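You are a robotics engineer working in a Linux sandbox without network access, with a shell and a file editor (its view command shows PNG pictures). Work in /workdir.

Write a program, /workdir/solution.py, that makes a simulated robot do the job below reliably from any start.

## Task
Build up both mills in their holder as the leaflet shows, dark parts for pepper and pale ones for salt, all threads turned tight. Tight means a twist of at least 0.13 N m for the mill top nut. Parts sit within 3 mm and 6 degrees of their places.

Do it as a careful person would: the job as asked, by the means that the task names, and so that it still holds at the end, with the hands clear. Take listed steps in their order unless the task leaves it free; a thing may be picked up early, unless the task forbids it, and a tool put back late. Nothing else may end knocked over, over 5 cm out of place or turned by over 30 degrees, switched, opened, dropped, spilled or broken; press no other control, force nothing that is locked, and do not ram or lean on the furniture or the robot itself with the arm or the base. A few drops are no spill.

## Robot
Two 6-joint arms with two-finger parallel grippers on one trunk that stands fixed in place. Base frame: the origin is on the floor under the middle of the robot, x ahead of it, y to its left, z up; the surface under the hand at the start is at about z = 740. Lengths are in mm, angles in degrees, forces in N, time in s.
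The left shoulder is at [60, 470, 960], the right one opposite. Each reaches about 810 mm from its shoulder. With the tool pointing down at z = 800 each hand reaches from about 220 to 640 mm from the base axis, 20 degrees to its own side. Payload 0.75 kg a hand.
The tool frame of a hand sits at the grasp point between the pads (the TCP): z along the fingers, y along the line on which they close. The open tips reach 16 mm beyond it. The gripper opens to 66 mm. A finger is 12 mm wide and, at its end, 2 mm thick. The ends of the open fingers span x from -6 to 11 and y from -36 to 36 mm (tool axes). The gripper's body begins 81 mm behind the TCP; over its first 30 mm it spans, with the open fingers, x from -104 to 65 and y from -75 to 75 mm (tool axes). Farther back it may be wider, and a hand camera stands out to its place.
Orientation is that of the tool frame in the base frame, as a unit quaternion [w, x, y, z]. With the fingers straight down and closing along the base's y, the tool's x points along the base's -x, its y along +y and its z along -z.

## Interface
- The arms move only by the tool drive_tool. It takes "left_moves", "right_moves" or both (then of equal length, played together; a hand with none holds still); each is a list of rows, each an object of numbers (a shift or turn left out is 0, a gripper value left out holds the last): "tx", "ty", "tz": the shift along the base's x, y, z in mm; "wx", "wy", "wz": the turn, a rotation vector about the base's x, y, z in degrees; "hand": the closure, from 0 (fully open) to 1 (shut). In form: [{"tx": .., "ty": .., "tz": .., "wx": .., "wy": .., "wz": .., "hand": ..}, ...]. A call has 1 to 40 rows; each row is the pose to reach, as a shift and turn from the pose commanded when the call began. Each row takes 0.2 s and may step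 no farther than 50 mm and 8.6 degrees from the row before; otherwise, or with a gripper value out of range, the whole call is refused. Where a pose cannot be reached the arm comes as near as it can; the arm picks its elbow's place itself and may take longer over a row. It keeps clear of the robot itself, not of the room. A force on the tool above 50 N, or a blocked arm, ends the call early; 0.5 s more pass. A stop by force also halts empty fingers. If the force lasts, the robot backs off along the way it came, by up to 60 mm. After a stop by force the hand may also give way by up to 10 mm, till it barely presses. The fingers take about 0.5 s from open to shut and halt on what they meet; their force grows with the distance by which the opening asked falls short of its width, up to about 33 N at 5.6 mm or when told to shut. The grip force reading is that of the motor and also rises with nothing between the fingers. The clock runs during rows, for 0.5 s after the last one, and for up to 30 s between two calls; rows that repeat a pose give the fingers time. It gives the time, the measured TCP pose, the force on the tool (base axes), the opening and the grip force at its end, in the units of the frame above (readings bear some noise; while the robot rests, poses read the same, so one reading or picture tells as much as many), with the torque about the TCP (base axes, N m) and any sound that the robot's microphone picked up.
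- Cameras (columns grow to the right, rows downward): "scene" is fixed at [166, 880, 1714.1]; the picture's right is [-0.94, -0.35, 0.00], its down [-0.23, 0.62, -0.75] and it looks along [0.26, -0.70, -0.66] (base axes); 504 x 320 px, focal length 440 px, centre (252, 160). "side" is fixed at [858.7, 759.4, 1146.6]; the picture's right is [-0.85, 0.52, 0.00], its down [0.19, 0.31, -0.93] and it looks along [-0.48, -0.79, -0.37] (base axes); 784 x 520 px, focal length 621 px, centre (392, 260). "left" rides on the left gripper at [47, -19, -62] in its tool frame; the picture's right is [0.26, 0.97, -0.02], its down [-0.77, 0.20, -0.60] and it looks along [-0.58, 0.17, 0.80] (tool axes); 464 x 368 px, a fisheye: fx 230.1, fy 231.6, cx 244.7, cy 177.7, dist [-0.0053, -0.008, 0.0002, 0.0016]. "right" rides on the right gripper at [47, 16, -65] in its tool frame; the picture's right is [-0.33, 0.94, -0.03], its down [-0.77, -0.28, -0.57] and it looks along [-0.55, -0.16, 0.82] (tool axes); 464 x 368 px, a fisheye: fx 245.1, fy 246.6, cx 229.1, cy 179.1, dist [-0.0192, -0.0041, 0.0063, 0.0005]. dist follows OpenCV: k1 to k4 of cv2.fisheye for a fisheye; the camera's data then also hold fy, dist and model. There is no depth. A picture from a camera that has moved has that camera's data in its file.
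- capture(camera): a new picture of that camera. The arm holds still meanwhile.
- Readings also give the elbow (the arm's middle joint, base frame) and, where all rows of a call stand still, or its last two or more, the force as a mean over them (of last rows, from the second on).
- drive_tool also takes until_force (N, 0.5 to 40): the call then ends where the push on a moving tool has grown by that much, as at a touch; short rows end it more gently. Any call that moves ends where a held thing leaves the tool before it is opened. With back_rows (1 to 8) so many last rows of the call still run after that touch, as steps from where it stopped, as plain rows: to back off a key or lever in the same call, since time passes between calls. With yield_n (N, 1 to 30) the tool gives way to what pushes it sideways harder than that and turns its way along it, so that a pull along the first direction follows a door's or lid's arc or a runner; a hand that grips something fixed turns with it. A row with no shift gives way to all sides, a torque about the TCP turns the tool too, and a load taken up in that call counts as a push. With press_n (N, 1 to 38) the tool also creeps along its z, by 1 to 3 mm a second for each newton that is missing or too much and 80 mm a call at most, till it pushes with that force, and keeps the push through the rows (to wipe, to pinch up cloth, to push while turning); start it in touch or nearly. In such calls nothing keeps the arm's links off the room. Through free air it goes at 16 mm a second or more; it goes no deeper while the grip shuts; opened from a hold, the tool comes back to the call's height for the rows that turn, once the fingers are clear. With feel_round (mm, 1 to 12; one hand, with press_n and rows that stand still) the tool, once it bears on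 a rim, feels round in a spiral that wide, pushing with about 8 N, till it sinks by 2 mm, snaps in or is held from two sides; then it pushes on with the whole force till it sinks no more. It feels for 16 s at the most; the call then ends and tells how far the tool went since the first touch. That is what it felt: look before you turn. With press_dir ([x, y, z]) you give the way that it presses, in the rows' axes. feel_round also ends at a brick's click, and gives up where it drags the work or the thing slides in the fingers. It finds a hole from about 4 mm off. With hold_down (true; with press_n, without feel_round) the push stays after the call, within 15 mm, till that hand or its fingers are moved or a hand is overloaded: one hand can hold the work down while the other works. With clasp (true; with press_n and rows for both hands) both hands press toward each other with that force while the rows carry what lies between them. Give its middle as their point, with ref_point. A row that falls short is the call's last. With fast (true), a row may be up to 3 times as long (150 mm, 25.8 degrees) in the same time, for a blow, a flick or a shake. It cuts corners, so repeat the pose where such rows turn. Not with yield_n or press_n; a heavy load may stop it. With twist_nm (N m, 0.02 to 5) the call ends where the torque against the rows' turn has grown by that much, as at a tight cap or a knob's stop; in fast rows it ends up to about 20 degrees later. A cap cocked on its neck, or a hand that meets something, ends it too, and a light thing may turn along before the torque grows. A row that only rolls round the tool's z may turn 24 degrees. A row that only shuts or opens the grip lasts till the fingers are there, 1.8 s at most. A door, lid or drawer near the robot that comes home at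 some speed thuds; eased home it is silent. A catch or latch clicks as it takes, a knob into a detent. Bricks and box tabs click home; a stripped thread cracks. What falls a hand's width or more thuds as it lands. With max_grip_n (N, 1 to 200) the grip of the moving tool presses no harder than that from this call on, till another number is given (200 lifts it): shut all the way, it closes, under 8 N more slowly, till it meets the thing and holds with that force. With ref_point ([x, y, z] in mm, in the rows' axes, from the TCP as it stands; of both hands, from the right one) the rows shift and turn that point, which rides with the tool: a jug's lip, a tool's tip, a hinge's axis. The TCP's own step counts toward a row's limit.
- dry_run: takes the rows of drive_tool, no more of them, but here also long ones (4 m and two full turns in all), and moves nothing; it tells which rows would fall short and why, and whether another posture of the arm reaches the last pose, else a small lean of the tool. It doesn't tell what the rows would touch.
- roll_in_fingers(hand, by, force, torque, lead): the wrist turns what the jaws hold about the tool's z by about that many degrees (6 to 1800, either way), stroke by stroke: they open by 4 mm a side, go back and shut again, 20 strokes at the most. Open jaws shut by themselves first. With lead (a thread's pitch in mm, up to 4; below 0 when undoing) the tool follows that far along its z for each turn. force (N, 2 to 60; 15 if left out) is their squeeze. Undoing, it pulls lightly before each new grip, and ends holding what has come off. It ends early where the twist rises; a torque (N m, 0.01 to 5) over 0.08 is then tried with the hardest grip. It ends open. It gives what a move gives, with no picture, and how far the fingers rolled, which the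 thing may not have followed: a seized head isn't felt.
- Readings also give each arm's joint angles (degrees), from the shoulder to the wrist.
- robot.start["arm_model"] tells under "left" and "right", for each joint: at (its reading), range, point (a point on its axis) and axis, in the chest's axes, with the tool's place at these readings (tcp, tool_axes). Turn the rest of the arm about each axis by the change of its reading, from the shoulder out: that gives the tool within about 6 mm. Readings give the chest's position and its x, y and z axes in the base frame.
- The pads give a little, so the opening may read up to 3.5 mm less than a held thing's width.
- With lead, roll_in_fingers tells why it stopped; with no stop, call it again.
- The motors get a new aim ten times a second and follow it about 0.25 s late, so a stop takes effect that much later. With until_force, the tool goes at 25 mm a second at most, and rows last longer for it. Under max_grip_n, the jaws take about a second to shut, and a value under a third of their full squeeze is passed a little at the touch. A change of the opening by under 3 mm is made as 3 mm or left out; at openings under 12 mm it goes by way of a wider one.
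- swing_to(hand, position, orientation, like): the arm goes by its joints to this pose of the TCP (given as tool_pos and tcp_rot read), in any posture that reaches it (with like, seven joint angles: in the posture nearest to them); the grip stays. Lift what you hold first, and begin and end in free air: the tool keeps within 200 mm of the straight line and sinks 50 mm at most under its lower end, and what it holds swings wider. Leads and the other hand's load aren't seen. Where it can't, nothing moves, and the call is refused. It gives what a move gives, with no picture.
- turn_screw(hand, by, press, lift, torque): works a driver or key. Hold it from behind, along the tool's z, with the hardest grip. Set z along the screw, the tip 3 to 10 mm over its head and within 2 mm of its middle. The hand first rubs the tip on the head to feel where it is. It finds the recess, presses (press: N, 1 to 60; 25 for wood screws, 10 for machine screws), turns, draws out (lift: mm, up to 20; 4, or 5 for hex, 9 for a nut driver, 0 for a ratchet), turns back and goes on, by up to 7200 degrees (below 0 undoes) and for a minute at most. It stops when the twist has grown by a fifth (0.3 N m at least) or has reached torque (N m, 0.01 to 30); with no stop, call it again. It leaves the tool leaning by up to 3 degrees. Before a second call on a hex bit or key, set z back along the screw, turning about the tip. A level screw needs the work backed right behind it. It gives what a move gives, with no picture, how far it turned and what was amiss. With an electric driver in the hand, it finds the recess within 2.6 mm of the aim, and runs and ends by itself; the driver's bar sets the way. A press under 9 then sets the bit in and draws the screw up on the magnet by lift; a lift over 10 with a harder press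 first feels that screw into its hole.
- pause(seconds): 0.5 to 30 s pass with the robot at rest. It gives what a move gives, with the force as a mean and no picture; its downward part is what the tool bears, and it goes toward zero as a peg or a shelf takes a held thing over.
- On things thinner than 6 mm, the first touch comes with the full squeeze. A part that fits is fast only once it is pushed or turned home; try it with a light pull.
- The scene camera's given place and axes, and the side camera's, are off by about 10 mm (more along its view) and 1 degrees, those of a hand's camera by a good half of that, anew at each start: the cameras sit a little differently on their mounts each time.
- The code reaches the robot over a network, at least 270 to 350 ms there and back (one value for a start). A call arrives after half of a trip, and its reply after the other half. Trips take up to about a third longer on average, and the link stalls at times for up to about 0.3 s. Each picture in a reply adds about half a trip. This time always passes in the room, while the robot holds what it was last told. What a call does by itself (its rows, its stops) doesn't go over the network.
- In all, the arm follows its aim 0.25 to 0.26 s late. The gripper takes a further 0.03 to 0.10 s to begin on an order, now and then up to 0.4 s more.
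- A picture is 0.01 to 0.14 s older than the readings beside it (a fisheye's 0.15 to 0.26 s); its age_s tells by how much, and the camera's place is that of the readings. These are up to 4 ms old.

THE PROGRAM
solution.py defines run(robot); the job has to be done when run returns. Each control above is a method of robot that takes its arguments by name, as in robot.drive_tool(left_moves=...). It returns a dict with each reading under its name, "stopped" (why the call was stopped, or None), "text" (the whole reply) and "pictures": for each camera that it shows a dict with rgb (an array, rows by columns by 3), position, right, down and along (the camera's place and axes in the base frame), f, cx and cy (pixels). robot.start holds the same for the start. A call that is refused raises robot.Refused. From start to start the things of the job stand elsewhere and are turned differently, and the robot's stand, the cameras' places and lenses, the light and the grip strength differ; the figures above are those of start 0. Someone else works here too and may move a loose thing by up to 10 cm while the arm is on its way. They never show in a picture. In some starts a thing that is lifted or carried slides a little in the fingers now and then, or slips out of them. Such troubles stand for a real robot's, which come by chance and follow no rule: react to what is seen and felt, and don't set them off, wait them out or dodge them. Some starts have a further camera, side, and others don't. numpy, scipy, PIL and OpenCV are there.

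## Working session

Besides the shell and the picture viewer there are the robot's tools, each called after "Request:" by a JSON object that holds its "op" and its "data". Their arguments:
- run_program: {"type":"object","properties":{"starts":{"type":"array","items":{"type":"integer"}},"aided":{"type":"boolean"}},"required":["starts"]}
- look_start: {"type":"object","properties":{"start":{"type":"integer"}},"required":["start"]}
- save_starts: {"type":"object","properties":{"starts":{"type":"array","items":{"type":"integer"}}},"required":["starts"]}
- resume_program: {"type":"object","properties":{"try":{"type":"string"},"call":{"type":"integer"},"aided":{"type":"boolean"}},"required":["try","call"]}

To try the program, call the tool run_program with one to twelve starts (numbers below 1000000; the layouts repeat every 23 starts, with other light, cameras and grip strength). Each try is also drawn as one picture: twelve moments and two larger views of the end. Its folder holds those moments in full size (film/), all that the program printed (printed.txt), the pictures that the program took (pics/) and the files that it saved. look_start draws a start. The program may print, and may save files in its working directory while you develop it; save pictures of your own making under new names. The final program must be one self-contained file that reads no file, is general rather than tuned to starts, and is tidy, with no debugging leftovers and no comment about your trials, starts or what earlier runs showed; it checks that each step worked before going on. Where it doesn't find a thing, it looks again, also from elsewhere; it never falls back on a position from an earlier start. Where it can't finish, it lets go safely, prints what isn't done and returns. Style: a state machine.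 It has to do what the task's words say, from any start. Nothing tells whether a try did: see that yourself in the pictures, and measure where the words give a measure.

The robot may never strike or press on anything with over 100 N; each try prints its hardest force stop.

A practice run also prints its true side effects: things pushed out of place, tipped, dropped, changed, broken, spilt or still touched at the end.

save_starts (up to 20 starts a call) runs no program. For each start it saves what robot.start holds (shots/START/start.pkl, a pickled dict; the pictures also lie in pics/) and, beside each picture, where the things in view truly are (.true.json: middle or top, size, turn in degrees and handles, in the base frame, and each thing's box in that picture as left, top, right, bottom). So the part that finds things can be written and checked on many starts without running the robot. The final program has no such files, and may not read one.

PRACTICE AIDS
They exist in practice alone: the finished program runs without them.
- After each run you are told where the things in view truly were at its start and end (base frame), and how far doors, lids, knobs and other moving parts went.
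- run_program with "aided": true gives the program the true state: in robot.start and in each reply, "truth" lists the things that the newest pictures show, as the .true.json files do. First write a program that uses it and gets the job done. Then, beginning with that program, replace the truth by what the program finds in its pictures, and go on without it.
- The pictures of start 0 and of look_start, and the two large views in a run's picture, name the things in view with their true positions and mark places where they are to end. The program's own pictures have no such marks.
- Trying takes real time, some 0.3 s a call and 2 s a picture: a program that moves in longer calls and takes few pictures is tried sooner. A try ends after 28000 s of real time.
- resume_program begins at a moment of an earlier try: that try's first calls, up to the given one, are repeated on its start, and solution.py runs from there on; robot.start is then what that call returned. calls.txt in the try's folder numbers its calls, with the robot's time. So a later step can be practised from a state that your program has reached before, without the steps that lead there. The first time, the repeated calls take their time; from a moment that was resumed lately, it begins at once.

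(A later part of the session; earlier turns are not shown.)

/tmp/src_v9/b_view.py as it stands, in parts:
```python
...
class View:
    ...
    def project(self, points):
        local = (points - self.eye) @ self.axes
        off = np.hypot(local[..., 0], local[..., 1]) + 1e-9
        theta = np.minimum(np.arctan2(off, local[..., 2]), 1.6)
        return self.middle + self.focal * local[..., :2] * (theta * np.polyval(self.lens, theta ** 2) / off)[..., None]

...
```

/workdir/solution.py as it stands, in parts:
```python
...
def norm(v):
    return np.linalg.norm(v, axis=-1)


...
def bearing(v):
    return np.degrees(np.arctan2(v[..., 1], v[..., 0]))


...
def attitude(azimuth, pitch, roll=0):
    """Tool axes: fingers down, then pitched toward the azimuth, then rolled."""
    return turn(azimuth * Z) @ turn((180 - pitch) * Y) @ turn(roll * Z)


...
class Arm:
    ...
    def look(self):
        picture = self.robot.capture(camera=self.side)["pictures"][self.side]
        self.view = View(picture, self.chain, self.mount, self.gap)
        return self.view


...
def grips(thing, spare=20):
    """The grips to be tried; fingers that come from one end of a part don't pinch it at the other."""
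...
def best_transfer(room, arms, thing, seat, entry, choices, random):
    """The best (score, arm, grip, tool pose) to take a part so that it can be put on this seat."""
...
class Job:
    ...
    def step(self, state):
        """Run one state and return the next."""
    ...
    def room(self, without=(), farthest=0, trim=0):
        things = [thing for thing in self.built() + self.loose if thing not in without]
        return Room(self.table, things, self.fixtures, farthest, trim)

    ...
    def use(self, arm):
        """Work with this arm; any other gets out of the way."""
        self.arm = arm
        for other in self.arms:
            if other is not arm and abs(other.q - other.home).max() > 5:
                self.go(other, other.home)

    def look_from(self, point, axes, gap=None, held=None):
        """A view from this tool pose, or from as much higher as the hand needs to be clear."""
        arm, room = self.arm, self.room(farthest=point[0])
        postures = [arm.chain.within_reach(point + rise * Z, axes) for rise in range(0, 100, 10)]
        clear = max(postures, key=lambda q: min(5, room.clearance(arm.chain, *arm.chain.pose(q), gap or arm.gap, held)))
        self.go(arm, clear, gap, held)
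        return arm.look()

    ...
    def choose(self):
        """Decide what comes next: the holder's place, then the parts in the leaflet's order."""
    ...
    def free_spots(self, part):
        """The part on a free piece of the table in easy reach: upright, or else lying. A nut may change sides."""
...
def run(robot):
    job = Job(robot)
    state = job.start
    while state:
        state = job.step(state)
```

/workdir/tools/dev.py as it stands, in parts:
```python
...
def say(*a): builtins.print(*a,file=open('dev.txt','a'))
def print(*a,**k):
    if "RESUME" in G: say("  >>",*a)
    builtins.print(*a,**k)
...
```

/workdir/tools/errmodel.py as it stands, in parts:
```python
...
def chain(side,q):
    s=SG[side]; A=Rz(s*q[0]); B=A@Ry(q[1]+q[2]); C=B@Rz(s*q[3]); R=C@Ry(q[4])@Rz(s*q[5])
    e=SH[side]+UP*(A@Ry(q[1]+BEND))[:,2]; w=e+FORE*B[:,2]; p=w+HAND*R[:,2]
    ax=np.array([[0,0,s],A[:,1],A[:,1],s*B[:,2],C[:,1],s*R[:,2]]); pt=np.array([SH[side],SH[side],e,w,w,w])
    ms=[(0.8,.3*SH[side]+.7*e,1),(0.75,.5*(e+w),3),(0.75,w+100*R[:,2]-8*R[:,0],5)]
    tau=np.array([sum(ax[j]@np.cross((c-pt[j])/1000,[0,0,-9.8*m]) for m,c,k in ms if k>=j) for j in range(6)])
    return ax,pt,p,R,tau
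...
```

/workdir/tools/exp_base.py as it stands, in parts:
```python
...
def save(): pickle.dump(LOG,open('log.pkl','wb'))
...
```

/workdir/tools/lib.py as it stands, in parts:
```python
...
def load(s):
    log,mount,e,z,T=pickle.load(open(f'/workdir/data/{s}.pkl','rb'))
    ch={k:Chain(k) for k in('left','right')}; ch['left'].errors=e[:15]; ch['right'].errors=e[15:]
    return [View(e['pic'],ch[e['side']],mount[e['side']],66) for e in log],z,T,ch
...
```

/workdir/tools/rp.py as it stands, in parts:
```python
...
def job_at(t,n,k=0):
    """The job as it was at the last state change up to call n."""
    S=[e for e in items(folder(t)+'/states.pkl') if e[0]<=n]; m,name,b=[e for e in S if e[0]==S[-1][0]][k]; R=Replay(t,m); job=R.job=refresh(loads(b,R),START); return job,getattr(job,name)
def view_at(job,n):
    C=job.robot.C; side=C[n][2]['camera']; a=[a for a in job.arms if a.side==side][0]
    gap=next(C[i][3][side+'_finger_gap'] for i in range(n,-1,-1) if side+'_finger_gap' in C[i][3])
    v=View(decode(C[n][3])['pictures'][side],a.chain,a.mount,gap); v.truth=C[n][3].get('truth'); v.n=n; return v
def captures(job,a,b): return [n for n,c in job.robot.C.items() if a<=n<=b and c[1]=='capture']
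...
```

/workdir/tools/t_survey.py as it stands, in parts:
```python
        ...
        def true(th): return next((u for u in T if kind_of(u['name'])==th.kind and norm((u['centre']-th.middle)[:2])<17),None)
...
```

```bash
cd /workdir; cat tools/rp.py | head -70; tools/py <<'E'
T='048_start100'
cs=[c for c in captures(T) if 1262<c<=1303]
print(cs)
ims=[]
for c in cs:
    v=view_at(T,c); t=[t for t in v.truth if 'nut' in t['name'] and t['centre'][1]<-400] if hasattr(v,'truth') else None
    print(c,t and (t[0]['centre'],t[0].get('tilt')))
E
```

```text
# replay of recorded tries, and a kinematic stand-in for the robot
from lib import *
import lib
exec(open('/workdir/tools/dev.py').read(),lib.__dict__); from lib import *
def items(f):
    f=open(f,'rb')
    while True:
        try: yield pickle.load(f)
        except EOFError: return
def folder(t): return glob.glob(f'/workdir/runs/*{t}')[-1]
def decode(r):
    if r.get('pictures'): r={**r,'pictures':{k:{**p,'rgb':cv2.imdecode(p['rgb'],1)} for k,p in r['pictures'].items()}}
    return r
START=decode(next(items(folder('021_start5')+'/calls.pkl'))[3])
class Replay:
    class Refused(Exception): pass
    def __init__(s,t,n=0,upto=1e9):
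        s.C={c[0]:c for c in items(folder(t)+'/calls.pkl')}; s.n=n; s.start=decode(s.C[min(s.C)][3]); s.upto=upto; s.st=None; s.pic={}
    def __getattr__(s,name):
        def call(**kw):
            s.n+=1
            if s.n in s.C and s.n<=s.upto and s.C[s.n][1]==name: return decode(s.C[s.n][3])
            s.upto=0; job=s.job; r={'stopped':'torque grew' if 'twist_nm' in kw and job.strokes>1 else None,'text':''}
            for a in job.arms:
                p,A=a.chain.forward(a.q); gap=a.gap
                if a.side+'_moves' in kw:
                    p,A=a.chain.forward(a.command); rows=kw[a.side+'_moves']; m=rows[-1]; v=np.array([[x[k] for k in('tx','ty','tz','wx','wy','wz')] for x in rows])
                    assert norm(np.diff(np.r_[v[:1]*0,v],axis=0)[:,:3]).max()<50
                    c=a.chain.inverse(p+v[-1,:3],turn(v[-1,3:])@A); p,A=a.chain.forward(np.clip(a.q,c+a.lag(c)[1],c+a.lag(c)[0]))
                    if 'hand' in m: gap=(job.grip.width-.7 if job.release!=66 else 47) if m['hand']==1 else 44 if m['hand']<0.1 and len(rows)>5 and not v.any() else 66-66*m['hand']
                if kw.get('hand')==a.side: p,A=a.chain.forward(a.command)
                x,y,z,w=Rotation.from_matrix(A).as_quat(); r.update({a.side+'_moment':[0,0,.3],a.side+'_tool_pos':p,a.side+'_tcp_rot':[w,x,y,z],a.side+'_finger_gap':gap})
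                if kw.get('camera')==a.side:
                    pic=START['pictures'][a.side]; B=A@a.mount[1]
                    r['pictures']={a.side:{**pic,'position':p+A@a.mount[0],'right':B[:,0],'down':B[:,1],'along':B[:,2]}}
            return r
        return call
def job_at(t,n,k=0):
    """The job as it was at the last state change up to call n."""
    S=[e for e in items(folder(t)+'/states.pkl') if e[0]<=n]; m,name,b=[e for e in S if e[0]==S[-1][0]][k]; R=Replay(t,m); job=R.job=refresh(loads(b,R),START); return job,getattr(job,name)
def view_at(job,n):
    C=job.robot.C; side=C[n][2]['camera']; a=[a for a in job.arms if a.side==side][0]
    gap=next(C[i][3][side+'_finger_gap'] for i in range(n,-1,-1) if side+'_finger_gap' in C[i][3])
    v=View(decode(C[n][3])['pictures'][side],a.chain,a.mount,gap); v.truth=C[n][3].get('truth'); v.n=n; return v
def captures(job,a,b): return [n for n,c in job.robot.C.items() if a<=n<=b and c[1]=='capture']
def moves(t):
    """(n, side, commands of the rows, q before, q after) of all drive calls."""
    S={e[0]:e[2] for e in items(folder(t)+'/states.pkl')}; out=[]; cmd={}; q={}
    for n,name,kw,r in items(folder(t)+'/calls.pkl'):
        for side in('left','right'):
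            ch=Chain(side)
            if side+'_tool_pos' not in r: continue
            q1=ch.inverse(*read_pose(r,side))
            if name=='swing_to' and kw['hand']==side: cmd[side]=np.delete(kw['like'],2)
            if side+'_moves' in kw:
                p,A=ch.forward(cmd[side]); cs=np.array([cmd[side]]+[ch.inverse(p+[m['tx'],m['ty'],m['tz']],turn([m['wx'],m['wy'],m['wz']])@A) for m in kw[side+'_moves']]); cmd[side]=cs[-1]; out.append((n,side,cs,q[side],q1))
            q[side]=q1
        if n in S: cmd={a.side:a.command for a in loads(S[n],None).arms}
    return out
def survey_at(t,n):
    """job before the survey that ends at call n (calibrated), its views, the true things."""
    job,_=job_at(t,n); S=[e[0] for e in items(folder(t)+'/states.pkl') if e[0]<n and e[1]=='survey']; V=[view_at(job,i) for i in captures(job,S[-1]+1,n)]; T=[]
    for v in V:
        T+=[u for u in v.truth or [] if kind_of(u['name']) and not any(norm(np.subtract(u['centre'],o['centre']))<3 and o['name']==u['name'] for o in T)]
    return job,V,T
class Pics:
    """The views of a try of the clean program, calibrated from its first survey."""
    def __init__(s,t):
        s.d=folder(t); n=s.d.split('start')[-1]
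        class R: start=pickle.load(open(f'/workdir/shots/{n}/start.pkl','rb'))Traceback (most recent call last):
  File "<stdin>", line 3, in <module>
TypeError: captures() missing 2 required positional arguments: 'a' and 'b'
```

```bash
cd /workdir; grep -n "def crop\|def grid\|def label\|def draw" -A6 tools/lib.py | head -50; tools/py <<'E'
job,_=job_at('048_start100',1262)
cs=captures(job,1262,1303)
ims=[]
for c in cs:
    v=view_at(job,c); t=[t for t in v.truth if 'nut' in t['name'] and t['centre'][1]<-400]
    print(c,t and (t[0]['centre'],t[0].get('tilt')))
    if t:
        u=v.project(np.array(t[0]['centre'])-[2,5,2]).astype(int)
        im=cv2.getRectSubPix(np.uint8(v.rgb),(110,110),(int(u[0]),int(u[1]))); im=cv2.resize(im,None,fx=3,fy=3,interpolation=cv2.INTER_CUBIC); cv2.putText(im,str(c),(5,20),0,0.7,(255,255,0),2); ims.append(im)
ims=ims[:12]+[ims[0]*0]*(12-len(ims))
from PIL import Image
Image.fromarray(np.vstack([np.hstack(ims[i:i+4]) for i in (0,4,8)])).save('/workdir/view/a.png')
E
```

```text
5:def grid(ims,cols,out='/workdir/view/a.png'):
6-    h=max(i.shape[0] for i in ims); w=max(i.shape[1] for i in ims)
7-    ims=[np.pad(i,((0,h-i.shape[0]),(0,w-i.shape[1]),(0,0))) for i in ims]
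8-    while len(ims)%cols: ims.append(ims[0]*0)
9-    cv2.imwrite(out,np.vstack([np.hstack(ims[i:i+cols]) for i in range(0,len(ims),cols)])[...,::-1])
10:def label(i,t):
11-    i=np.ascontiguousarray(i); cv2.putText(i,str(t),(3,12),0,.42,(0,0,0),3); cv2.putText(i,str(t),(3,12),0,.42,(255,255,0),1); return i
12-def load(s):
13-    log,mount,e,z,T=pickle.load(open(f'/workdir/data/{s}.pkl','rb'))
14-    ch={k:Chain(k) for k in('left','right')}; ch['left'].errors=e[:15]; ch['right'].errors=e[15:]
15-    return [View(e['pic'],ch[e['side']],mount[e['side']],66) for e in log],z,T,ch
16-def have(): return sorted(int(os.path.basename(f)[:-4]) for f in glob.glob('/workdir/data/[0-9]*.pkl'))
17:def crop(v,th,size=300,r=None,draw=True,others=(),at=None,flip=True):
18-    c=v.project(th.middle if at is None else at)
19-    if r is None: r=1.25*np.hypot(th.shape.radius,th.shape.height/2)*240/norm(v.eye-th.middle)
20-    k=size/(2*r); g=np.stack(np.meshgrid(np.arange(size),np.arange(size)),-1)/k+c-r
21-    im=cv2.remap(v.rgb,g.astype(np.float32),None,cv2.INTER_CUBIC)
22-    for t in ([th] if draw is True else draw or []):
23-        for u in (t.edges(v,max(1,7/k),others)[1]-c+r)*k: cv2.circle(im,tuple((u*16).astype(int)),12,(0,255,0),-1,cv2.LINE_AA,4)
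1262 ([539.0, -461.0, 754.0], 180)
1266 ([539.0, -461.0, 754.0], 180)
1268 ([539.0, -461.0, 754.0], 180)
1272 ([539.0, -461.0, 754.0], 180)
1274 ([539.0, -461.0, 754.0], 180)
1278 ([539.0, -461.0, 754.0], 180)
1280 ([539.0, -461.0, 754.0], 180)
1288 ([541.0, -460.0, 789.0], 179)
1291 ([462.0, -461.0, 781.0], 96)
1301 ([461.0, -460.0, 757.0], 90)
1303 ([461.0, -460.0, 757.0], 90)
```

View /workdir/view/a.png

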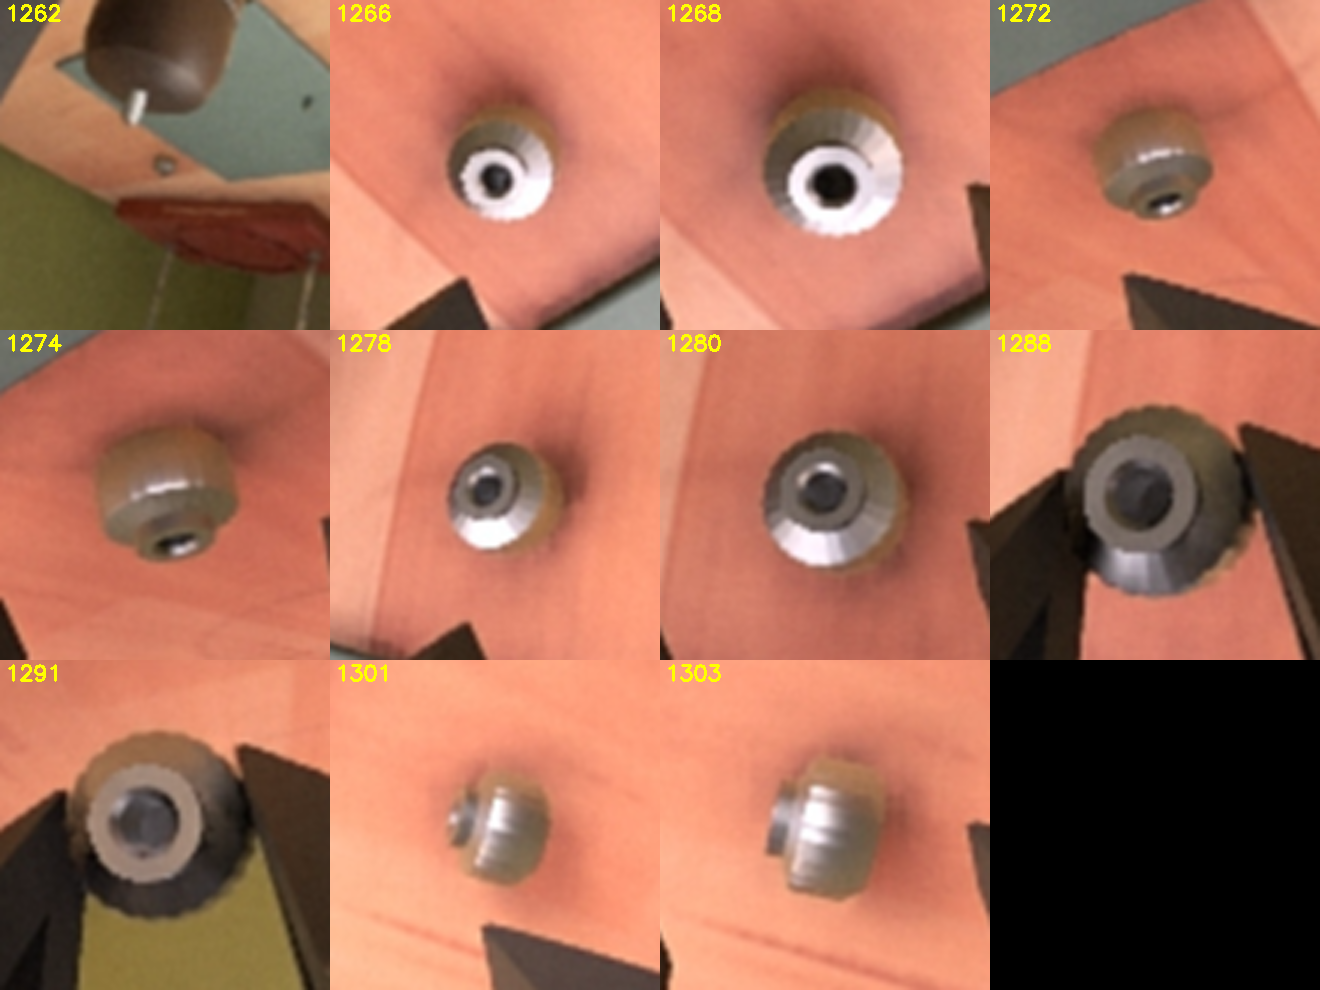

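```bash
cd /workdir; cat tools/nuts2.py | cut -c1-200 | head -20; python3 - <<'E'
import json,glob,collections
n=0; C=collections.Counter()
for d in sorted(glob.glob('shots/*'),key=lambda s:int(s.split('/')[-1])):
    T={}
    for f in glob.glob(d+'/**/*.true.json',recursive=True):
        j=json.load(open(f)); j=j if isinstance(j,list) else j.get('things',j.get('truth'))
        for t in j: T[(t['name'],tuple(t.get('centre',[])))]=t
    n+=1
    o=[(t['name'][-12:],t.get('tilt')) for t in T.values() if (t.get('tilt') or 0)>10]
    print(d.split('/')[-1],o,end='; ')
E
ls runs | wc -l; du -sh runs; ls runs/*/calls.pkl | wc -l
```

```text
from rp import *
np.set_printoptions(precision=1)
for d in sorted(sum([glob.glob('/workdir/runs/'+g) for g in sys.argv[1:]],[])):
    if not os.path.exists(d+'/states.pkl'): continue
    S=list(items(d+'/states.pkl')); C={c[0]:(c[1],{k:v for k,v in c[3].items() if k!='pictures'}) for c in items(d+'/calls.pkl')}
    def truth(n,name,near=None):
        T=[t for t in C[n][1].get('truth') or [] if name in t['name']]
        return min(T,key=lambda t:0 if near is None else norm(t['centre']-near),default=None)
    line=None
    for (n,name,b),(m,nx,b2) in zip(S,S[1:]):
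        if name not in('thread','regrip','screw','tighten'): continue
        job=loads(b,None)
        if job.part.kind!='nut': continue
        if name=='thread':
            if line: print(line)
            t=truth(n,'nut',job.arm.pose[0]); h=truth(n,'holder'); h0=np.array(h['centre']) if h else None
            line=f"{d[14:]} {n} {job.arm.side[0]} infing {np.degrees(job.grip.part.axis[:2])} m{job.grip.part.margin:.2f} true {t and t.get('tilt')}|"
        if name=='regrip':
            k=[i for i in range(n+1,m+1) if C[i][0]=='capture']
            h=k and truth(k[0],'holder'); t=k and truth(k[0],'nut',job.arm.pose[0])
0 [('shaft guide', 15)]; 1 []; 2 [('shaft guide', 21), ('grinder ring', 18)]; 3 [('er mill head', 14)]; 5 []; 6 [('shaft guide', 15)]; 7 [('lt mill body', 90)]; 8 [('er mill head', 11), ('grinder ring', 22), ('lt mill body', 90), ('shaft guide', 24), ('mill top nut', 83)]; 9 []; 10 [('lt mill body', 90)]; 11 []; 12 []; 13 [('lt mill body', 71)]; 14 []; 16 [('shaft guide', 17)]; 17 [('grinder ring', 22)]; 18 [('mill top nut', 14)]; 19 [('grinder ring', 14)]; 20 [('grinder ring', 15)]; 21 []; 22 []; 23 [('shaft guide', 15)]; 24 []; 25 [('shaft guide', 21), ('grinder ring', 18)]; 26 [('er mill head', 14)]; 27 [('er mill head', 14), ('lt mill body', 90)]; 28 []; 38 [('lt mill body', 90)]; 101 [('mill top nut', 180)]; 105 [('lt mill body', 69)]; 106 []; 131
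7.1G	runs
93
```

```bash
cd /workdir; n=$(grep -n "pick 12" runs/048_start23/dev.txt | head -1 | cut -d: -f1); tail -n +$n runs/048_start23/dev.txt | grep -v "adv \|bear\|choose\|start 1\|recover\|measure_rod\|measure_mill" | cut -c1-150 | sed -n 1,130p
```

```text
734 1265s pick 12 right pepper nut None [ 482.1 -269.2  751.9] pitch 0 h 10 
   fit 741 pick nut [ 482.3 -268.5  752.2] moved [0.2 0.7 0.3] tilt 1.1 m 0.45 true-fit [-2.3  0.5  3.8] tilt 0
   likeness 1.79 tilt 1
   likeness 0.38 tilt 157
747 1285s lift 12
   fit 749 measure_held nut [ 0.4 -0.7 10.8] moved [ 0.2 -0.7 -0.8] tilt 0.6 m 0.50 true-fit [-2.9  0.9  3.1] tilt 0
   fit 749 measure_held nut [ 1.  -0.6 10.1] moved [ 0.8 -0.6 -1.6] tilt 1.9 m 0.55 true-fit [-3.3  1.4  2.3] tilt 0
749 1290s aim 12 gap 22.1
   fit 754 measure_held nut [ 0.4 -0.6 10.7] moved [ 0.2 -0.6 -1. ] tilt 0.6 m 0.42 true-fit [-2.3  0.4  1.5] tilt 2
   fit 754 measure_held nut [ 1.1 -0.4  9.9] moved [ 0.9 -0.4 -1.7] tilt 1.3 m 0.47 true-fit [-3.1  0.4  0.8] tilt 2
   fit 754 nut_is_square nut [ 1.  -0.5 10. ] moved [ 0.8 -0.5 -1.6] tilt 1.1 m 0.47 true-fit [-3.   0.4  0.9] tilt 2
754 1311s thread 12
   fit 771 nut_has_caught head [354.8 -24.  873.8] moved [ 1.5  0.8 -0. ] tilt 1.3 m 0.26 true-fit [-1.8  1.   1.2] tilt 1
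   fit 773 nut_has_caught head [354.  -23.5 873.8] moved [0.7 1.2 0. ] tilt 1.3 m 0.27 true-fit [-2.   1.5  1.2] tilt 1
   caught True
774 1460s regrip 12
   fit 778 regrip nut [354.3 -25.  905.2] moved [-1.7 -2.8  5.1] tilt 0.0 m 0.34 true-fit [-3.3 -0.   0.8] tilt 0
783 1496s screw 12
784 1523s regrip 12
   fit 790 regrip nut [354.5 -24.7 906. ] moved [0.2 0.3 0.8] tilt 0.0 m 0.43 true-fit [-3.5 -0.3  0. ] tilt 0
798 1564s screw 12
799 1592s regrip 12
   fit 803 regrip nut [354.5 -24.8 903.9] moved [-0.  -0.1 -2.1] tilt 0.0 m 0.32 true-fit [-3.5 -0.2  1.1] tilt 0
808 1624s screw 12
809 1648s regrip 12
   fit 815 regrip nut [354.6 -25.  903.8] moved [ 0.1 -0.2 -0.1] tilt 0.0 m 0.43 true-fit [-3.6 -0.   0.2] tilt 0
822 1683s screw 12
823 1709s regrip 12
   fit 827 regrip nut [354.5 -24.7 902.6] moved [-0.2  0.3 -1.2] tilt 0.0 m 0.34 true-fit [-3.5 -0.3  0.4] tilt 0
832 1737s run_down 12
   twists 5 2 4 2 2 3 0 3 1 4 3 5 9 3 3 -1 6 3 5 5 7 4 1 3 1 3 7 1 5 8 5 6 2 2 6 7 3 2 gap 21.1
870 1986s regrip 12
   fit 874 regrip nut [354.5 -24.8 902.1] moved [-0.  -0.1 -0.5] tilt 0.0 m 0.35 true-fit [-3.5 -0.2 -0.1] tilt 0
879 2021s run_down 12
   twists 3 0 3 5 2 3 8 4 6 1 6 3 5 4 4 5 5 7 4 7 6 6 4 1 6 2 1 4 2 6 6 6 4 0 7 4 2 6 gap 21.1
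917 2262s regrip 12
   fit 923 regrip nut [354.5 -25.  901.8] moved [ 0.1 -0.2 -0.3] tilt 0.0 m 0.41 true-fit [-3.5  0.   0.2] tilt 0
930 2300s run_down 12
   twists 1 1 5 8 4 3 3 5 8 7 5 8 8 5 6 4 8 12 gap 21.2
948 2420s tighten 12
   twists 8 10 10 9 8 10 10 9 13 7 5 10 gap 21.1
964 2488s run_down 12
   twists 7 4 12 16 gap 21.2
968 2507s tighten 12
  >> pepper nut: tight, the wrist read 0.27 N m
   twists 17 17 13 12 12 12 9 13 8 10 11 13 16 14 14 16 20 21 24 27 gap 36.7
993 2638s check 12
   fit 997 check nut [353.7 -27.1 899.8] moved [ 0.1 -0.6  0.1] tilt 0.9 m 0.46 true-fit [-2.7  2.1  1.2] tilt 0
   fit 997 check nut [353.6 -27.3 900.1] moved [ 0.  -0.8 -3.6] tilt 0.6 m 0.47 true-fit [-2.6  2.3  0.9] tilt 0
   fit 997 measure_holder holder [303.6 -11.8 738.7] moved [-38.9 -35.9   0. ] tilt 0.0 m 0.59 true-fit [-2.6 -0.2 15.3] tilt 0 dyaw 0
997 2645s pick 13 left salt nut None [445.8 285.3 744.7] pitch 0 h 10 
   fit 1003 pick nut [445.3 285.8 745. ] moved [-0.5  0.6  0.3] tilt 0.7 m 0.38 true-fit [-2.3 -0.8  4. ] tilt 0
   likeness 1.50 tilt 1
   likeness 0.16 tilt 158
1009 2658s lift 13
   fit 1011 measure_held nut [-0.3  0.2 10. ] moved [-0.1  0.2 -0.7] tilt 0.3 m 0.47 true-fit [-2.3 -0.1  3. ] tilt 0
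   fit 1011 measure_held nut [0.3 0.2 9.2] moved [ 0.5  0.2 -1.5] tilt 1.6 m 0.51 true-fit [-1.8  0.3  2.2] tilt 0
1011 2661s aim 13 gap 21.8
   fit 1016 measure_held nut [-0.3  0.4 10.4] moved [-0.1  0.4 -0.2] tilt 0.3 m 0.43 true-fit [-2.1 -1.8  1.9] tilt 0
   fit 1016 measure_held nut [-0.1  0.5 10.3] moved [ 0.1  0.5 -0.4] tilt 2.5 m 0.45 true-fit [-1.9 -1.5  1.7] tilt 0
   fit 1016 nut_is_square nut [-0.1  0.4 10.3] moved [ 0.1  0.4 -0.4] tilt 2.3 m 0.45 true-fit [-1.9 -1.5  1.8] tilt 0
1016 2670s thread 13
1092 3005s lift 13
  >> lift: the nut isn't in the fingers
1096 3011s check 13
   fit 1101 check nut [252.9  -5.8 901.8] moved [ 0.6 -1.6  0.2] tilt 0.8 m 0.02 true-fit [ 98.1 -19.2  -0.8] tilt 0
   fit 1101 check nut [249.6  -4.4 905.8] moved [-2.7 -0.2  0.2] tilt 4.7 m 0.05 true-fit [101.4 -20.6  -4.8] tilt 0
  >> check: the nut doesn't show on its mill
1105 3021s survey 13
1167 3110s check 13
   fit 1172 check nut [254.1  -4.6 901.5] moved [ 0.8 -0.4 -0. ] tilt 0.5 m -0.01 true-fit [ 96.9 -20.4  -0.5] tilt 0
   fit 1172 check nut [253.1  -1.5 901. ] moved [-0.1  2.7 -4.5] tilt 1.4 m 0.04 true-fit [ 97.9 -23.5  -0. ] tilt 0
  >> check: the nut doesn't show on its mill
1176 3128s survey 13
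1238 3215s check 13
   fit 1243 check nut [253.1  -3.5 901.2] moved [ 0.3  0.2 -0.1] tilt 0.3 m 0.00 true-fit [ 97.9 -21.5  -0.2] tilt 0
   fit 1243 check nut [246.8  -7.8 907.2] moved [-6.  -4.1  2. ] tilt 0.8 m 0.06 true-fit [104.2 -17.2  -6.2] tilt 0
1243 3227s pick 13 left salt nut None [251.4 361.8 753.6] pitch 0 h 10 
   fit 1248 pick nut [254.4 364.9 754.6] moved [3.1 3.1 1. ] tilt 4.9 m 0.09 true-fit [-8.4 -2.9 -5.6] tilt 180
   likeness 0.35 tilt 5
   likeness 1.15 tilt 174
1248 3234s rearrange 13
1248 3237s pick 13 left salt nut None [249.4 363.9 748.5] pitch -132 h 10 aside
   fit 1253 pick nut [248.9 362.9 747.7] moved [-0.5 -1.  -0.8] tilt 175.8 m 0.19 true-fit [-2.9 -0.9  1.3] tilt 180
   likeness 0.50 tilt 176
   likeness 0.70 tilt 87
1253 3246s rearrange 13
1253 3246s pick 13 left salt nut None [246.2 360.6 745.4] pitch 48 h 10 aside
   fit 1259 pick nut [245.2 363.2 744.9] moved [-1.   2.6 -0.5] tilt 84.5 m 0.19 true-fit [ 0.8 -1.2  4.1] tilt 180
   likeness 0.96 tilt 85
   likeness 0.41 tilt 81
1265 3260s lift 13
   fit 1267 measure_held nut [ 3.2  0.6 15. ] moved [-0.2  0.6 -0.4] tilt 86.2 m 0.11 true-fit [ 0.1 -0.7  4.6] tilt 177
   fit 1267 measure_held nut [ 2.7  1.5 15.7] moved [-0.6  1.5  0.3] tilt 77.7 m 0.24 true-fit [ 0.6 -1.7  5.5] tilt 177
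1267 3263s put_aside 13 gap 21.8
   fit 1270 measure_held nut [ 2.7  1.3 15.4] moved [-0.  -0.2 -0.2] tilt 0.5 m 0.15 true-fit [-3.3 -3.9  6.2] tilt 102
   fit 1270 measure_held nut [ 2.8  2.  17. ] moved [0.1 0.5 1.3] tilt 16.5 m 0.29 true-fit [-3.2 -5.2  7.5] tilt 102
1281 3285s survey 13
   loose nut(476,365):0.53 holder 0.31
1343 3366s pick 13 left salt nut None [475.6 364.5 744.8] pitch 0 h 10 
   fit 1348 pick nut [476.1 364.4 744.8] moved [ 0.5 -0.1  0. ] tilt 1.8 m 0.16 true-fit [-3.1  0.6  4.2] tilt 180
   likeness 0.62 tilt 2
   likeness 1.57 tilt 176
1348 3379s rearrange 13
1348 3382s pick 13 left salt nut None [476.  364.7 746.7] pitch -132 h 10 aside
   fit 1354 pick nut [476.4 364.6 746.2] moved [ 0.4 -0.1 -0.5] tilt 177.0 m 0.20 true-fit [-3.4  0.4  2.8] tilt 180
   likeness 0.52 tilt 177
   likeness 0.57 tilt 90
1360 3397s lift 13
   fit 1362 measure_held nut [ 3.2 -0.1 12.7] moved [ 0.4 -0.1  0.4] tilt 176.0 m 0.22 true-fit [-2.9 -0.7  2.7] tilt 179
   fit 1362 measure_held nut [ 3.  -0.1 13.2] moved [ 0.1 -0.1  0.8] tilt 175.6 m 0.23 true-fit [-3.  -0.3  2.8] tilt 179
1362 3400s put_aside 13 gap 21.8
   fit 1365 measure_held nut [ 3.1  0.  12.7] moved [0.3 0.  0.4] tilt 90.0 m 0.18 true-fit [-2.5 -0.7  1.3] tilt 94
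   fit 1365 measure_held nut [ 2.6  0.3 13.8] moved [-0.2  0.3  1.5] tilt 88.8 m 0.21 true-fit [-2.3 -1.2  2.4] tilt 94
1376 3422s survey 13
   loose nut(474,356):0.62 holder 0.26
1438 3516s pick 13 left salt nut None [474.  355.6 745.3] pitch 0 h 10 
   fit 1443 pick nut [474.6 356.4 744.9] moved [ 0.6  0.8 -0.4] tilt 3.2 m 0.12 true-fit [-2.6 -0.4  6.1] tilt 90
   likeness 0.46 tilt 3
   likeness 0.67 tilt 14
1443 3529s pick 13 left salt nut None [474.5 356.8 745.1] pitch 0 h 10 
   fit 1448 pick nut [473.9 356.9 745.3] moved [-0.6  0.2  0.2] tilt 17.8 m 0.09 true-fit [-1.9 -0.9  5.7] tilt 90
   likeness 0.32 tilt 18
   likeness 0.54 tilt 81
  >> pick: the nut isn't where it was
1454 3543s survey 13
   loose nut(473,357)L17:0.80 holder 0.28
1516 3625s pick 13 left salt nut None [473.3 356.7 746. ] pitch 0 h 10 
   fit 1521 pick nut [473.7 356.8 747. ] moved [0.4 0.  1. ] tilt 15.5 m 0.24 true-fit [-1.7 -0.8  4. ] tilt 90
   likeness 0.92 tilt 16
```

Request:
{"op": "save_starts", "data": {"starts": [300,301,302,304,305,306,307,308,309,310,311,312,313,315,316,317,318,319,320,321]}}

```text
shots/300: start.pkl, pics/000_scene.true.json, pics/000_right.true.json, pics/000_left.true.json, pics/000_side.true.json
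shots/301: start.pkl, pics/000_scene.true.json, pics/000_right.true.json, pics/000_left.true.json, pics/000_side.true.json
shots/302: start.pkl, pics/000_scene.true.json, pics/000_right.true.json, pics/000_left.true.json, pics/000_side.true.json
shots/304: start.pkl, pics/000_scene.true.json, pics/000_right.true.json, pics/000_left.true.json, pics/000_side.true.json
shots/305: start.pkl, pics/000_scene.true.json, pics/000_right.true.json, pics/000_left.true.json, pics/000_side.true.json
shots/306: start.pkl, pics/000_scene.true.json, pics/000_right.true.json, pics/000_left.true.json, pics/000_side.true.json
shots/307: start.pkl, pics/000_scene.true.json, pics/000_right.true.json, pics/000_left.true.json, pics/000_side.true.json
shots/308: start.pkl, pics/000_scene.true.json, pics/000_right.true.json, pics/000_left.true.json, pics/000_side.true.json
shots/309: start.pkl, pics/000_scene.true.json, pics/000_right.true.json, pics/000_left.true.json, pics/000_side.true.json
shots/310: start.pkl, pics/000_scene.true.json, pics/000_right.true.json, pics/000_left.true.json, pics/000_side.true.json
shots/311: start.pkl, pics/000_scene.true.json, pics/000_right.true.json, pics/000_left.true.json, pics/000_side.true.json
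shots/312: start.pkl, pics/000_scene.true.json, pics/000_right.true.json, pics/000_left.true.json, pics/000_side.true.json
shots/313: start.pkl, pics/000_scene.true.json, pics/000_right.true.json, pics/000_left.true.json, pics/000_side.true.json
shots/315: start.pkl, pics/000_scene.true.json, pics/000_right.true.json, pics/000_left.true.json, pics/000_side.true.json
shots/316: start.pkl, pics/000_scene.true.json, pics/000_right.true.json, pics/000_left.true.json, pics/000_side.true.json
shots/317: start.pkl, pics/000_scene.true.json, pics/000_right.true.json, pics/000_left.true.json, pics/000_side.true.json
shots/318: start.pkl, pics/000_scene.true.json, pics/000_right.true.json, pics/000_left.true.json, pics/000_side.true.json
shots/319: start.pkl, pics/000_scene.true.json, pics/000_right.true.json, pics/000_left.true.json, pics/000_side.true.json
shots/320: start.pkl, pics/000_scene.true.json, pics/000_right.true.json, pics/000_left.true.json, pics/000_side.true.json
shots/321: start.pkl, pics/000_scene.true.json, pics/000_right.true.json, pics/000_left.true.json, pics/000_side.true.json
```

```bash
cd /workdir; cat > tools/fallen.py <<'E'
import json,glob,collections,sys
for d in sorted(glob.glob('/workdir/shots/*'),key=lambda s:int(s.split('/')[-1])):
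    if int(d.split('/')[-1])<int(sys.argv[1]): continue
    T={}
    for f in glob.glob(d+'/**/*.true.json',recursive=True):
        j=json.load(open(f)); j=j if isinstance(j,list) else j.get('things',j.get('truth'))
        for t in j: T[(t['name'],tuple(t.get('centre',[])))]=t
    o=[f"{t['name'].split()[-1]}{t.get('tilt')}" for t in T.values() if (t.get('tilt') or 0)>26]
    print(d.split('/')[-1],*o,end='; ')
E
python3 tools/fallen.py 300
```

```text
300; 301; 302; 304; 305; 306 body90; 307 body90 nut180; 308; 309 body90; 310; 311; 312 body68; 313; 315; 316; 317; 318; 319; 320; 321; 
```

```bash
cd /workdir; cat tools/exp.py; cat tools/mk.py; grep -n "def attitude" -A5 src/a_geometry.py; grep -n "def fit" -A45 src/d_shapes.py; grep -n "class Thing" -A22 src/d_shapes.py; grep -n "^SMALL\|^SQUAT\|SMALL =\|SQUAT =" src/*.py; grep -n "def within_reach" -A8 src/a_geometry.py
```

```text
# builds solution.py = source + an experiment (stdin) on a clean try, with that try's calibration
from rp import *
P=Pics(sys.argv[1]); src=''.join(open(f).read() for f in sorted(glob.glob('/workdir/src/*.py')))
head=f"\nERR={[a.chain.errors.tolist() for a in P.job.arms]}\nTAB={P.job.table}\nimport pickle,base64\nMOUNT=pickle.loads(base64.b64decode({base64.b64encode(pickle.dumps([a.mount for a in P.job.arms]))!r}))\nST={ {k:np.array(v).tolist() for k,v in P.job.robot.start.items() if k.endswith(('tool_pos','tcp_rot','finger_gap'))} }\n"
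head+='''
np.set_printoptions(precision=1,suppress=True,linewidth=200)
def make(robot):
    global read_mount
    read_mount=lambda r,p,side: MOUNT[side=='right']
    class R: start={**ST,**robot.start,'pictures':{'left':0,'right':0}}
    job=Job(R); job.robot=robot; job.table=TAB
    for a,e in zip(job.arms,ERR): a.robot=robot; a.chain.errors=np.array(e)
    return job
'''
open('/workdir/solution.py','w').write(src+head+sys.stdin.read())
# mk.py [-r try call [-n state]] [-s stop expression] [-p patch code] [-f]: builds solution.py with the development layer
import argparse
from rp import *
ap=argparse.ArgumentParser(); ap.add_argument('-r',nargs=2); ap.add_argument('-n'); ap.add_argument('-s',default='count>400'); ap.add_argument('-p',default=''); a=ap.parse_args()
R=None
if a.r:
    n=int(a.r[1]); job,state=job_at(a.r[0],n); assert job.robot.n==n; R=(n,a.n or state.__name__,base64.b64encode(dumps(job)).decode()); print('resume',R[:2])
src=''.join(open(f).read() for f in sorted(glob.glob('/workdir/src/*.py')))+open('/workdir/tools/dev.py').read()+f'RESUME={R!r}\nSTOP={a.s!r}\nPATCH={a.p!r}\n'
compile(src,'s','exec'); open('/workdir/solution.py','w').write(src)
67:def attitude(azimuth, pitch, roll=0):
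68-    """Tool axes: fingers down, then pitched toward the azimuth, then rolled."""
69-    return turn(azimuth * Z) @ turn((180 - pitch) * Y) @ turn(roll * Z)
70-
71-
72-def sample(image, uv):
227:def fit(thing, views, shift=10.0, tilt=10.0, stretch=0.0, spin=0.0, blurs=(4, 2, 1, 0.6), others=(), pivot=None):
228-    """Move the thing till its edges lie on those in the views.
229-
230-    shift (mm, along its own axes), tilt and spin (degrees) and stretch tell how far it may be off;
231-    pivot is the height on its axis that it tilts about.
232-    """
233-    spread = np.r_[np.ones(3) * shift, np.radians([tilt, tilt, spin]), stretch] + 1e-6
234-    total = np.zeros(7)
235-    pivot = thing.shape.height / 2 if pivot is None else pivot
236-    for blur in blurs:
237-        rows, peaks = [], []
238-        for view in views:
239-            points, uv, normal, gain = thing.edges(view, max(2, blur), others)
240-            arm = points - thing.at(pivot)
241-            rows.append(np.c_[gain @ thing.axes, np.cross(arm, gain) @ thing.axes, (arm * gain).sum(1)])
242-            peaks.append(edge_peaks(view, uv, normal, max(5, int(2.5 * blur + 1))))
243-        slope, (offset, weight) = np.concatenate(rows), np.concatenate(peaks, 1)
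244-        change = np.zeros(7)
245-        for _ in range(8):
246-            near = weight * np.exp(-0.5 * ((offset - (slope @ change)[:, None]) / blur) ** 2)
247-            share = near / (near.sum(1, keepdims=True) + 0.3) / blur ** 2 / 6
248-            information = slope.T * share.sum(1) @ slope + np.diag(spread ** -2.0)
249-            change = np.linalg.solve(information, slope.T @ (share * offset).sum(1) - total / spread ** 2)
250-        total += change
251-        place = thing.at(pivot) + thing.axes @ change[:3]
252-        thing.axes = thing.axes @ turn(np.degrees(change[3:6]))
253-        thing.middle = thing.middle + place - thing.at(pivot)
254-        thing.scale *= 1 + change[6]
255-    thing.margin = (near.sum() - weight.mean(1).sum() * 2.5 * blur) / (len(near) + 10)
256-    return thing
139:class Thing:
140-    """Something that was seen: its middle, its axes and how well the pictures bear it out."""
141-
142-    def __init__(self, kind, middle, axes, scale):
143-        self.kind, self.shape, self.scale = kind, SHAPES[kind], scale
144-        self.middle, self.axes = np.array(middle, float), axes
145-        self.shade, self.margin, self.sure = None, 0.0, 0.0
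146-        self.buried = 13 if kind == "shaft" else -np.inf
147-
148-    @property
149-    def axis(self):
150-        return self.axes[:, 2]
151-
152-    @property
153-    def tilt(self):
154-        return angle(self.axis, Z)
155-
156-    @property
157-    def floor(self):
158-        return self.middle[2] - self.scale * self.shape.depth(self.axis)
159-
160-    def at(self, height):
161-        """The point of its axis that lies so far over its base."""
src/a_geometry.py:19:SQUAT = ("ring", "guide", "head")
src/a_geometry.py:20:SMALL = ("spring", "nut")
131:    def within_reach(self, point, axes, reach=598):
132-        """Joint angles for a pose, drawn in toward the shoulder if the arm is too short for it."""
133-        wrist = point - self.HAND * axes[:, 2] - self.shoulder
134-        spare = np.sqrt(max(reach ** 2 - wrist[2] ** 2, 1e4)) - norm(wrist[:2])
135-        return self.solve(point + min(spare, 0) * heading(bearing(wrist)), axes)
136-
137-    def between(self, start, end, step, degrees):
138-        """Joint angles from start (left out) to end, with the tool's steps kept this small."""
139-        poses = [self.forward(q) for q in np.linspace(start, end, 7)]
```

```bash
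cd /workdir; cat > /tmp/p1.py <<'E'
def rounds(job,t):
    c=np.array(t['centre'],float); arm=min(job.arms,key=lambda a:norm(a.chain.shoulder-c)); job.use(arm); n=robot.n
    for rad,rolls in((55,range(-150,151,60)),(15,(135,45,-45,-135))):
        for roll in rolls:
            axes=attitude(bearing(c-arm.chain.shoulder),0,roll)
            try: job.look_from(c+axes@[rad,0,-45],axes,66)
            except Trouble as e: say('trouble',e)
    say('ROUND',n,robot.n,t['name'].split()[-1],*c,t.get('tilt'))
def ex():
    T=[]
    import pickle
    f=open('calls.pkl','rb')
    try:
        while True:
            T+=[u for u in pickle.load(f)[3].get('truth') or [] if 'centre' in u and not any(norm(np.subtract(u['centre'],o['centre']))<3 and o['name']==u['name'] for o in T)]
    except EOFError: pass
    for t in T:
        k=t['name'].split()[-1]
        if k=='nut' or k in('guide','ring','spring') and t.get('tilt',0)>10: rounds(job,t)
    for part in [p for p in job.loose if p.kind=='nut']:
        t=min([t for t in T if 'nut' in t['name']],key=lambda t:norm(t['centre']-part.middle))
        if t['tilt']>5 or norm(t['centre']-part.middle)>15: continue
        job.part=part; job.mill='salt'; room=job.room([part],part.middle[0])
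        for spot in job.free_spots(part):
            if spot.tilt<80: continue
            _,*plan=best_transfer(room,job.arms,part,spot,20,grips(part),job.random)
            if plan: break
        else: say('no plan'); continue
        job.spot=spot; job.arm,job.grip,job.pose=plan; st=job.pick
        while st.__name__ in('pick','lift','put_aside'): st=job.step(st)
        if st==job.recover: return
        job.arm.look(); t=min([t for t in robot.truth if 'nut' in t['name']],key=lambda t:norm(t['centre']-spot.middle)); rounds(job,t)
job.choose=ex
E
cd tools; python3 - <<'E'
import subprocess
s=open('/tmp/p1.py').read().replace('job.choose=ex','def choose(self): ex()\nJob.choose=choose')
subprocess.run(['python3','mk.py','-p',s])
E
tail -c 300 ../solution.py
```

```text
b.pick\n        while st.__name__ in('pick','lift','put_aside'): st=job.step(st)\n        if st==job.recover: return\n        job.arm.look(); t=min([t for t in robot.truth if 'nut' in t['name']],key=lambda t:norm(t['centre']-spot.middle)); rounds(job,t)\ndef choose(self): ex()\nJob.choose=choose\n"
```

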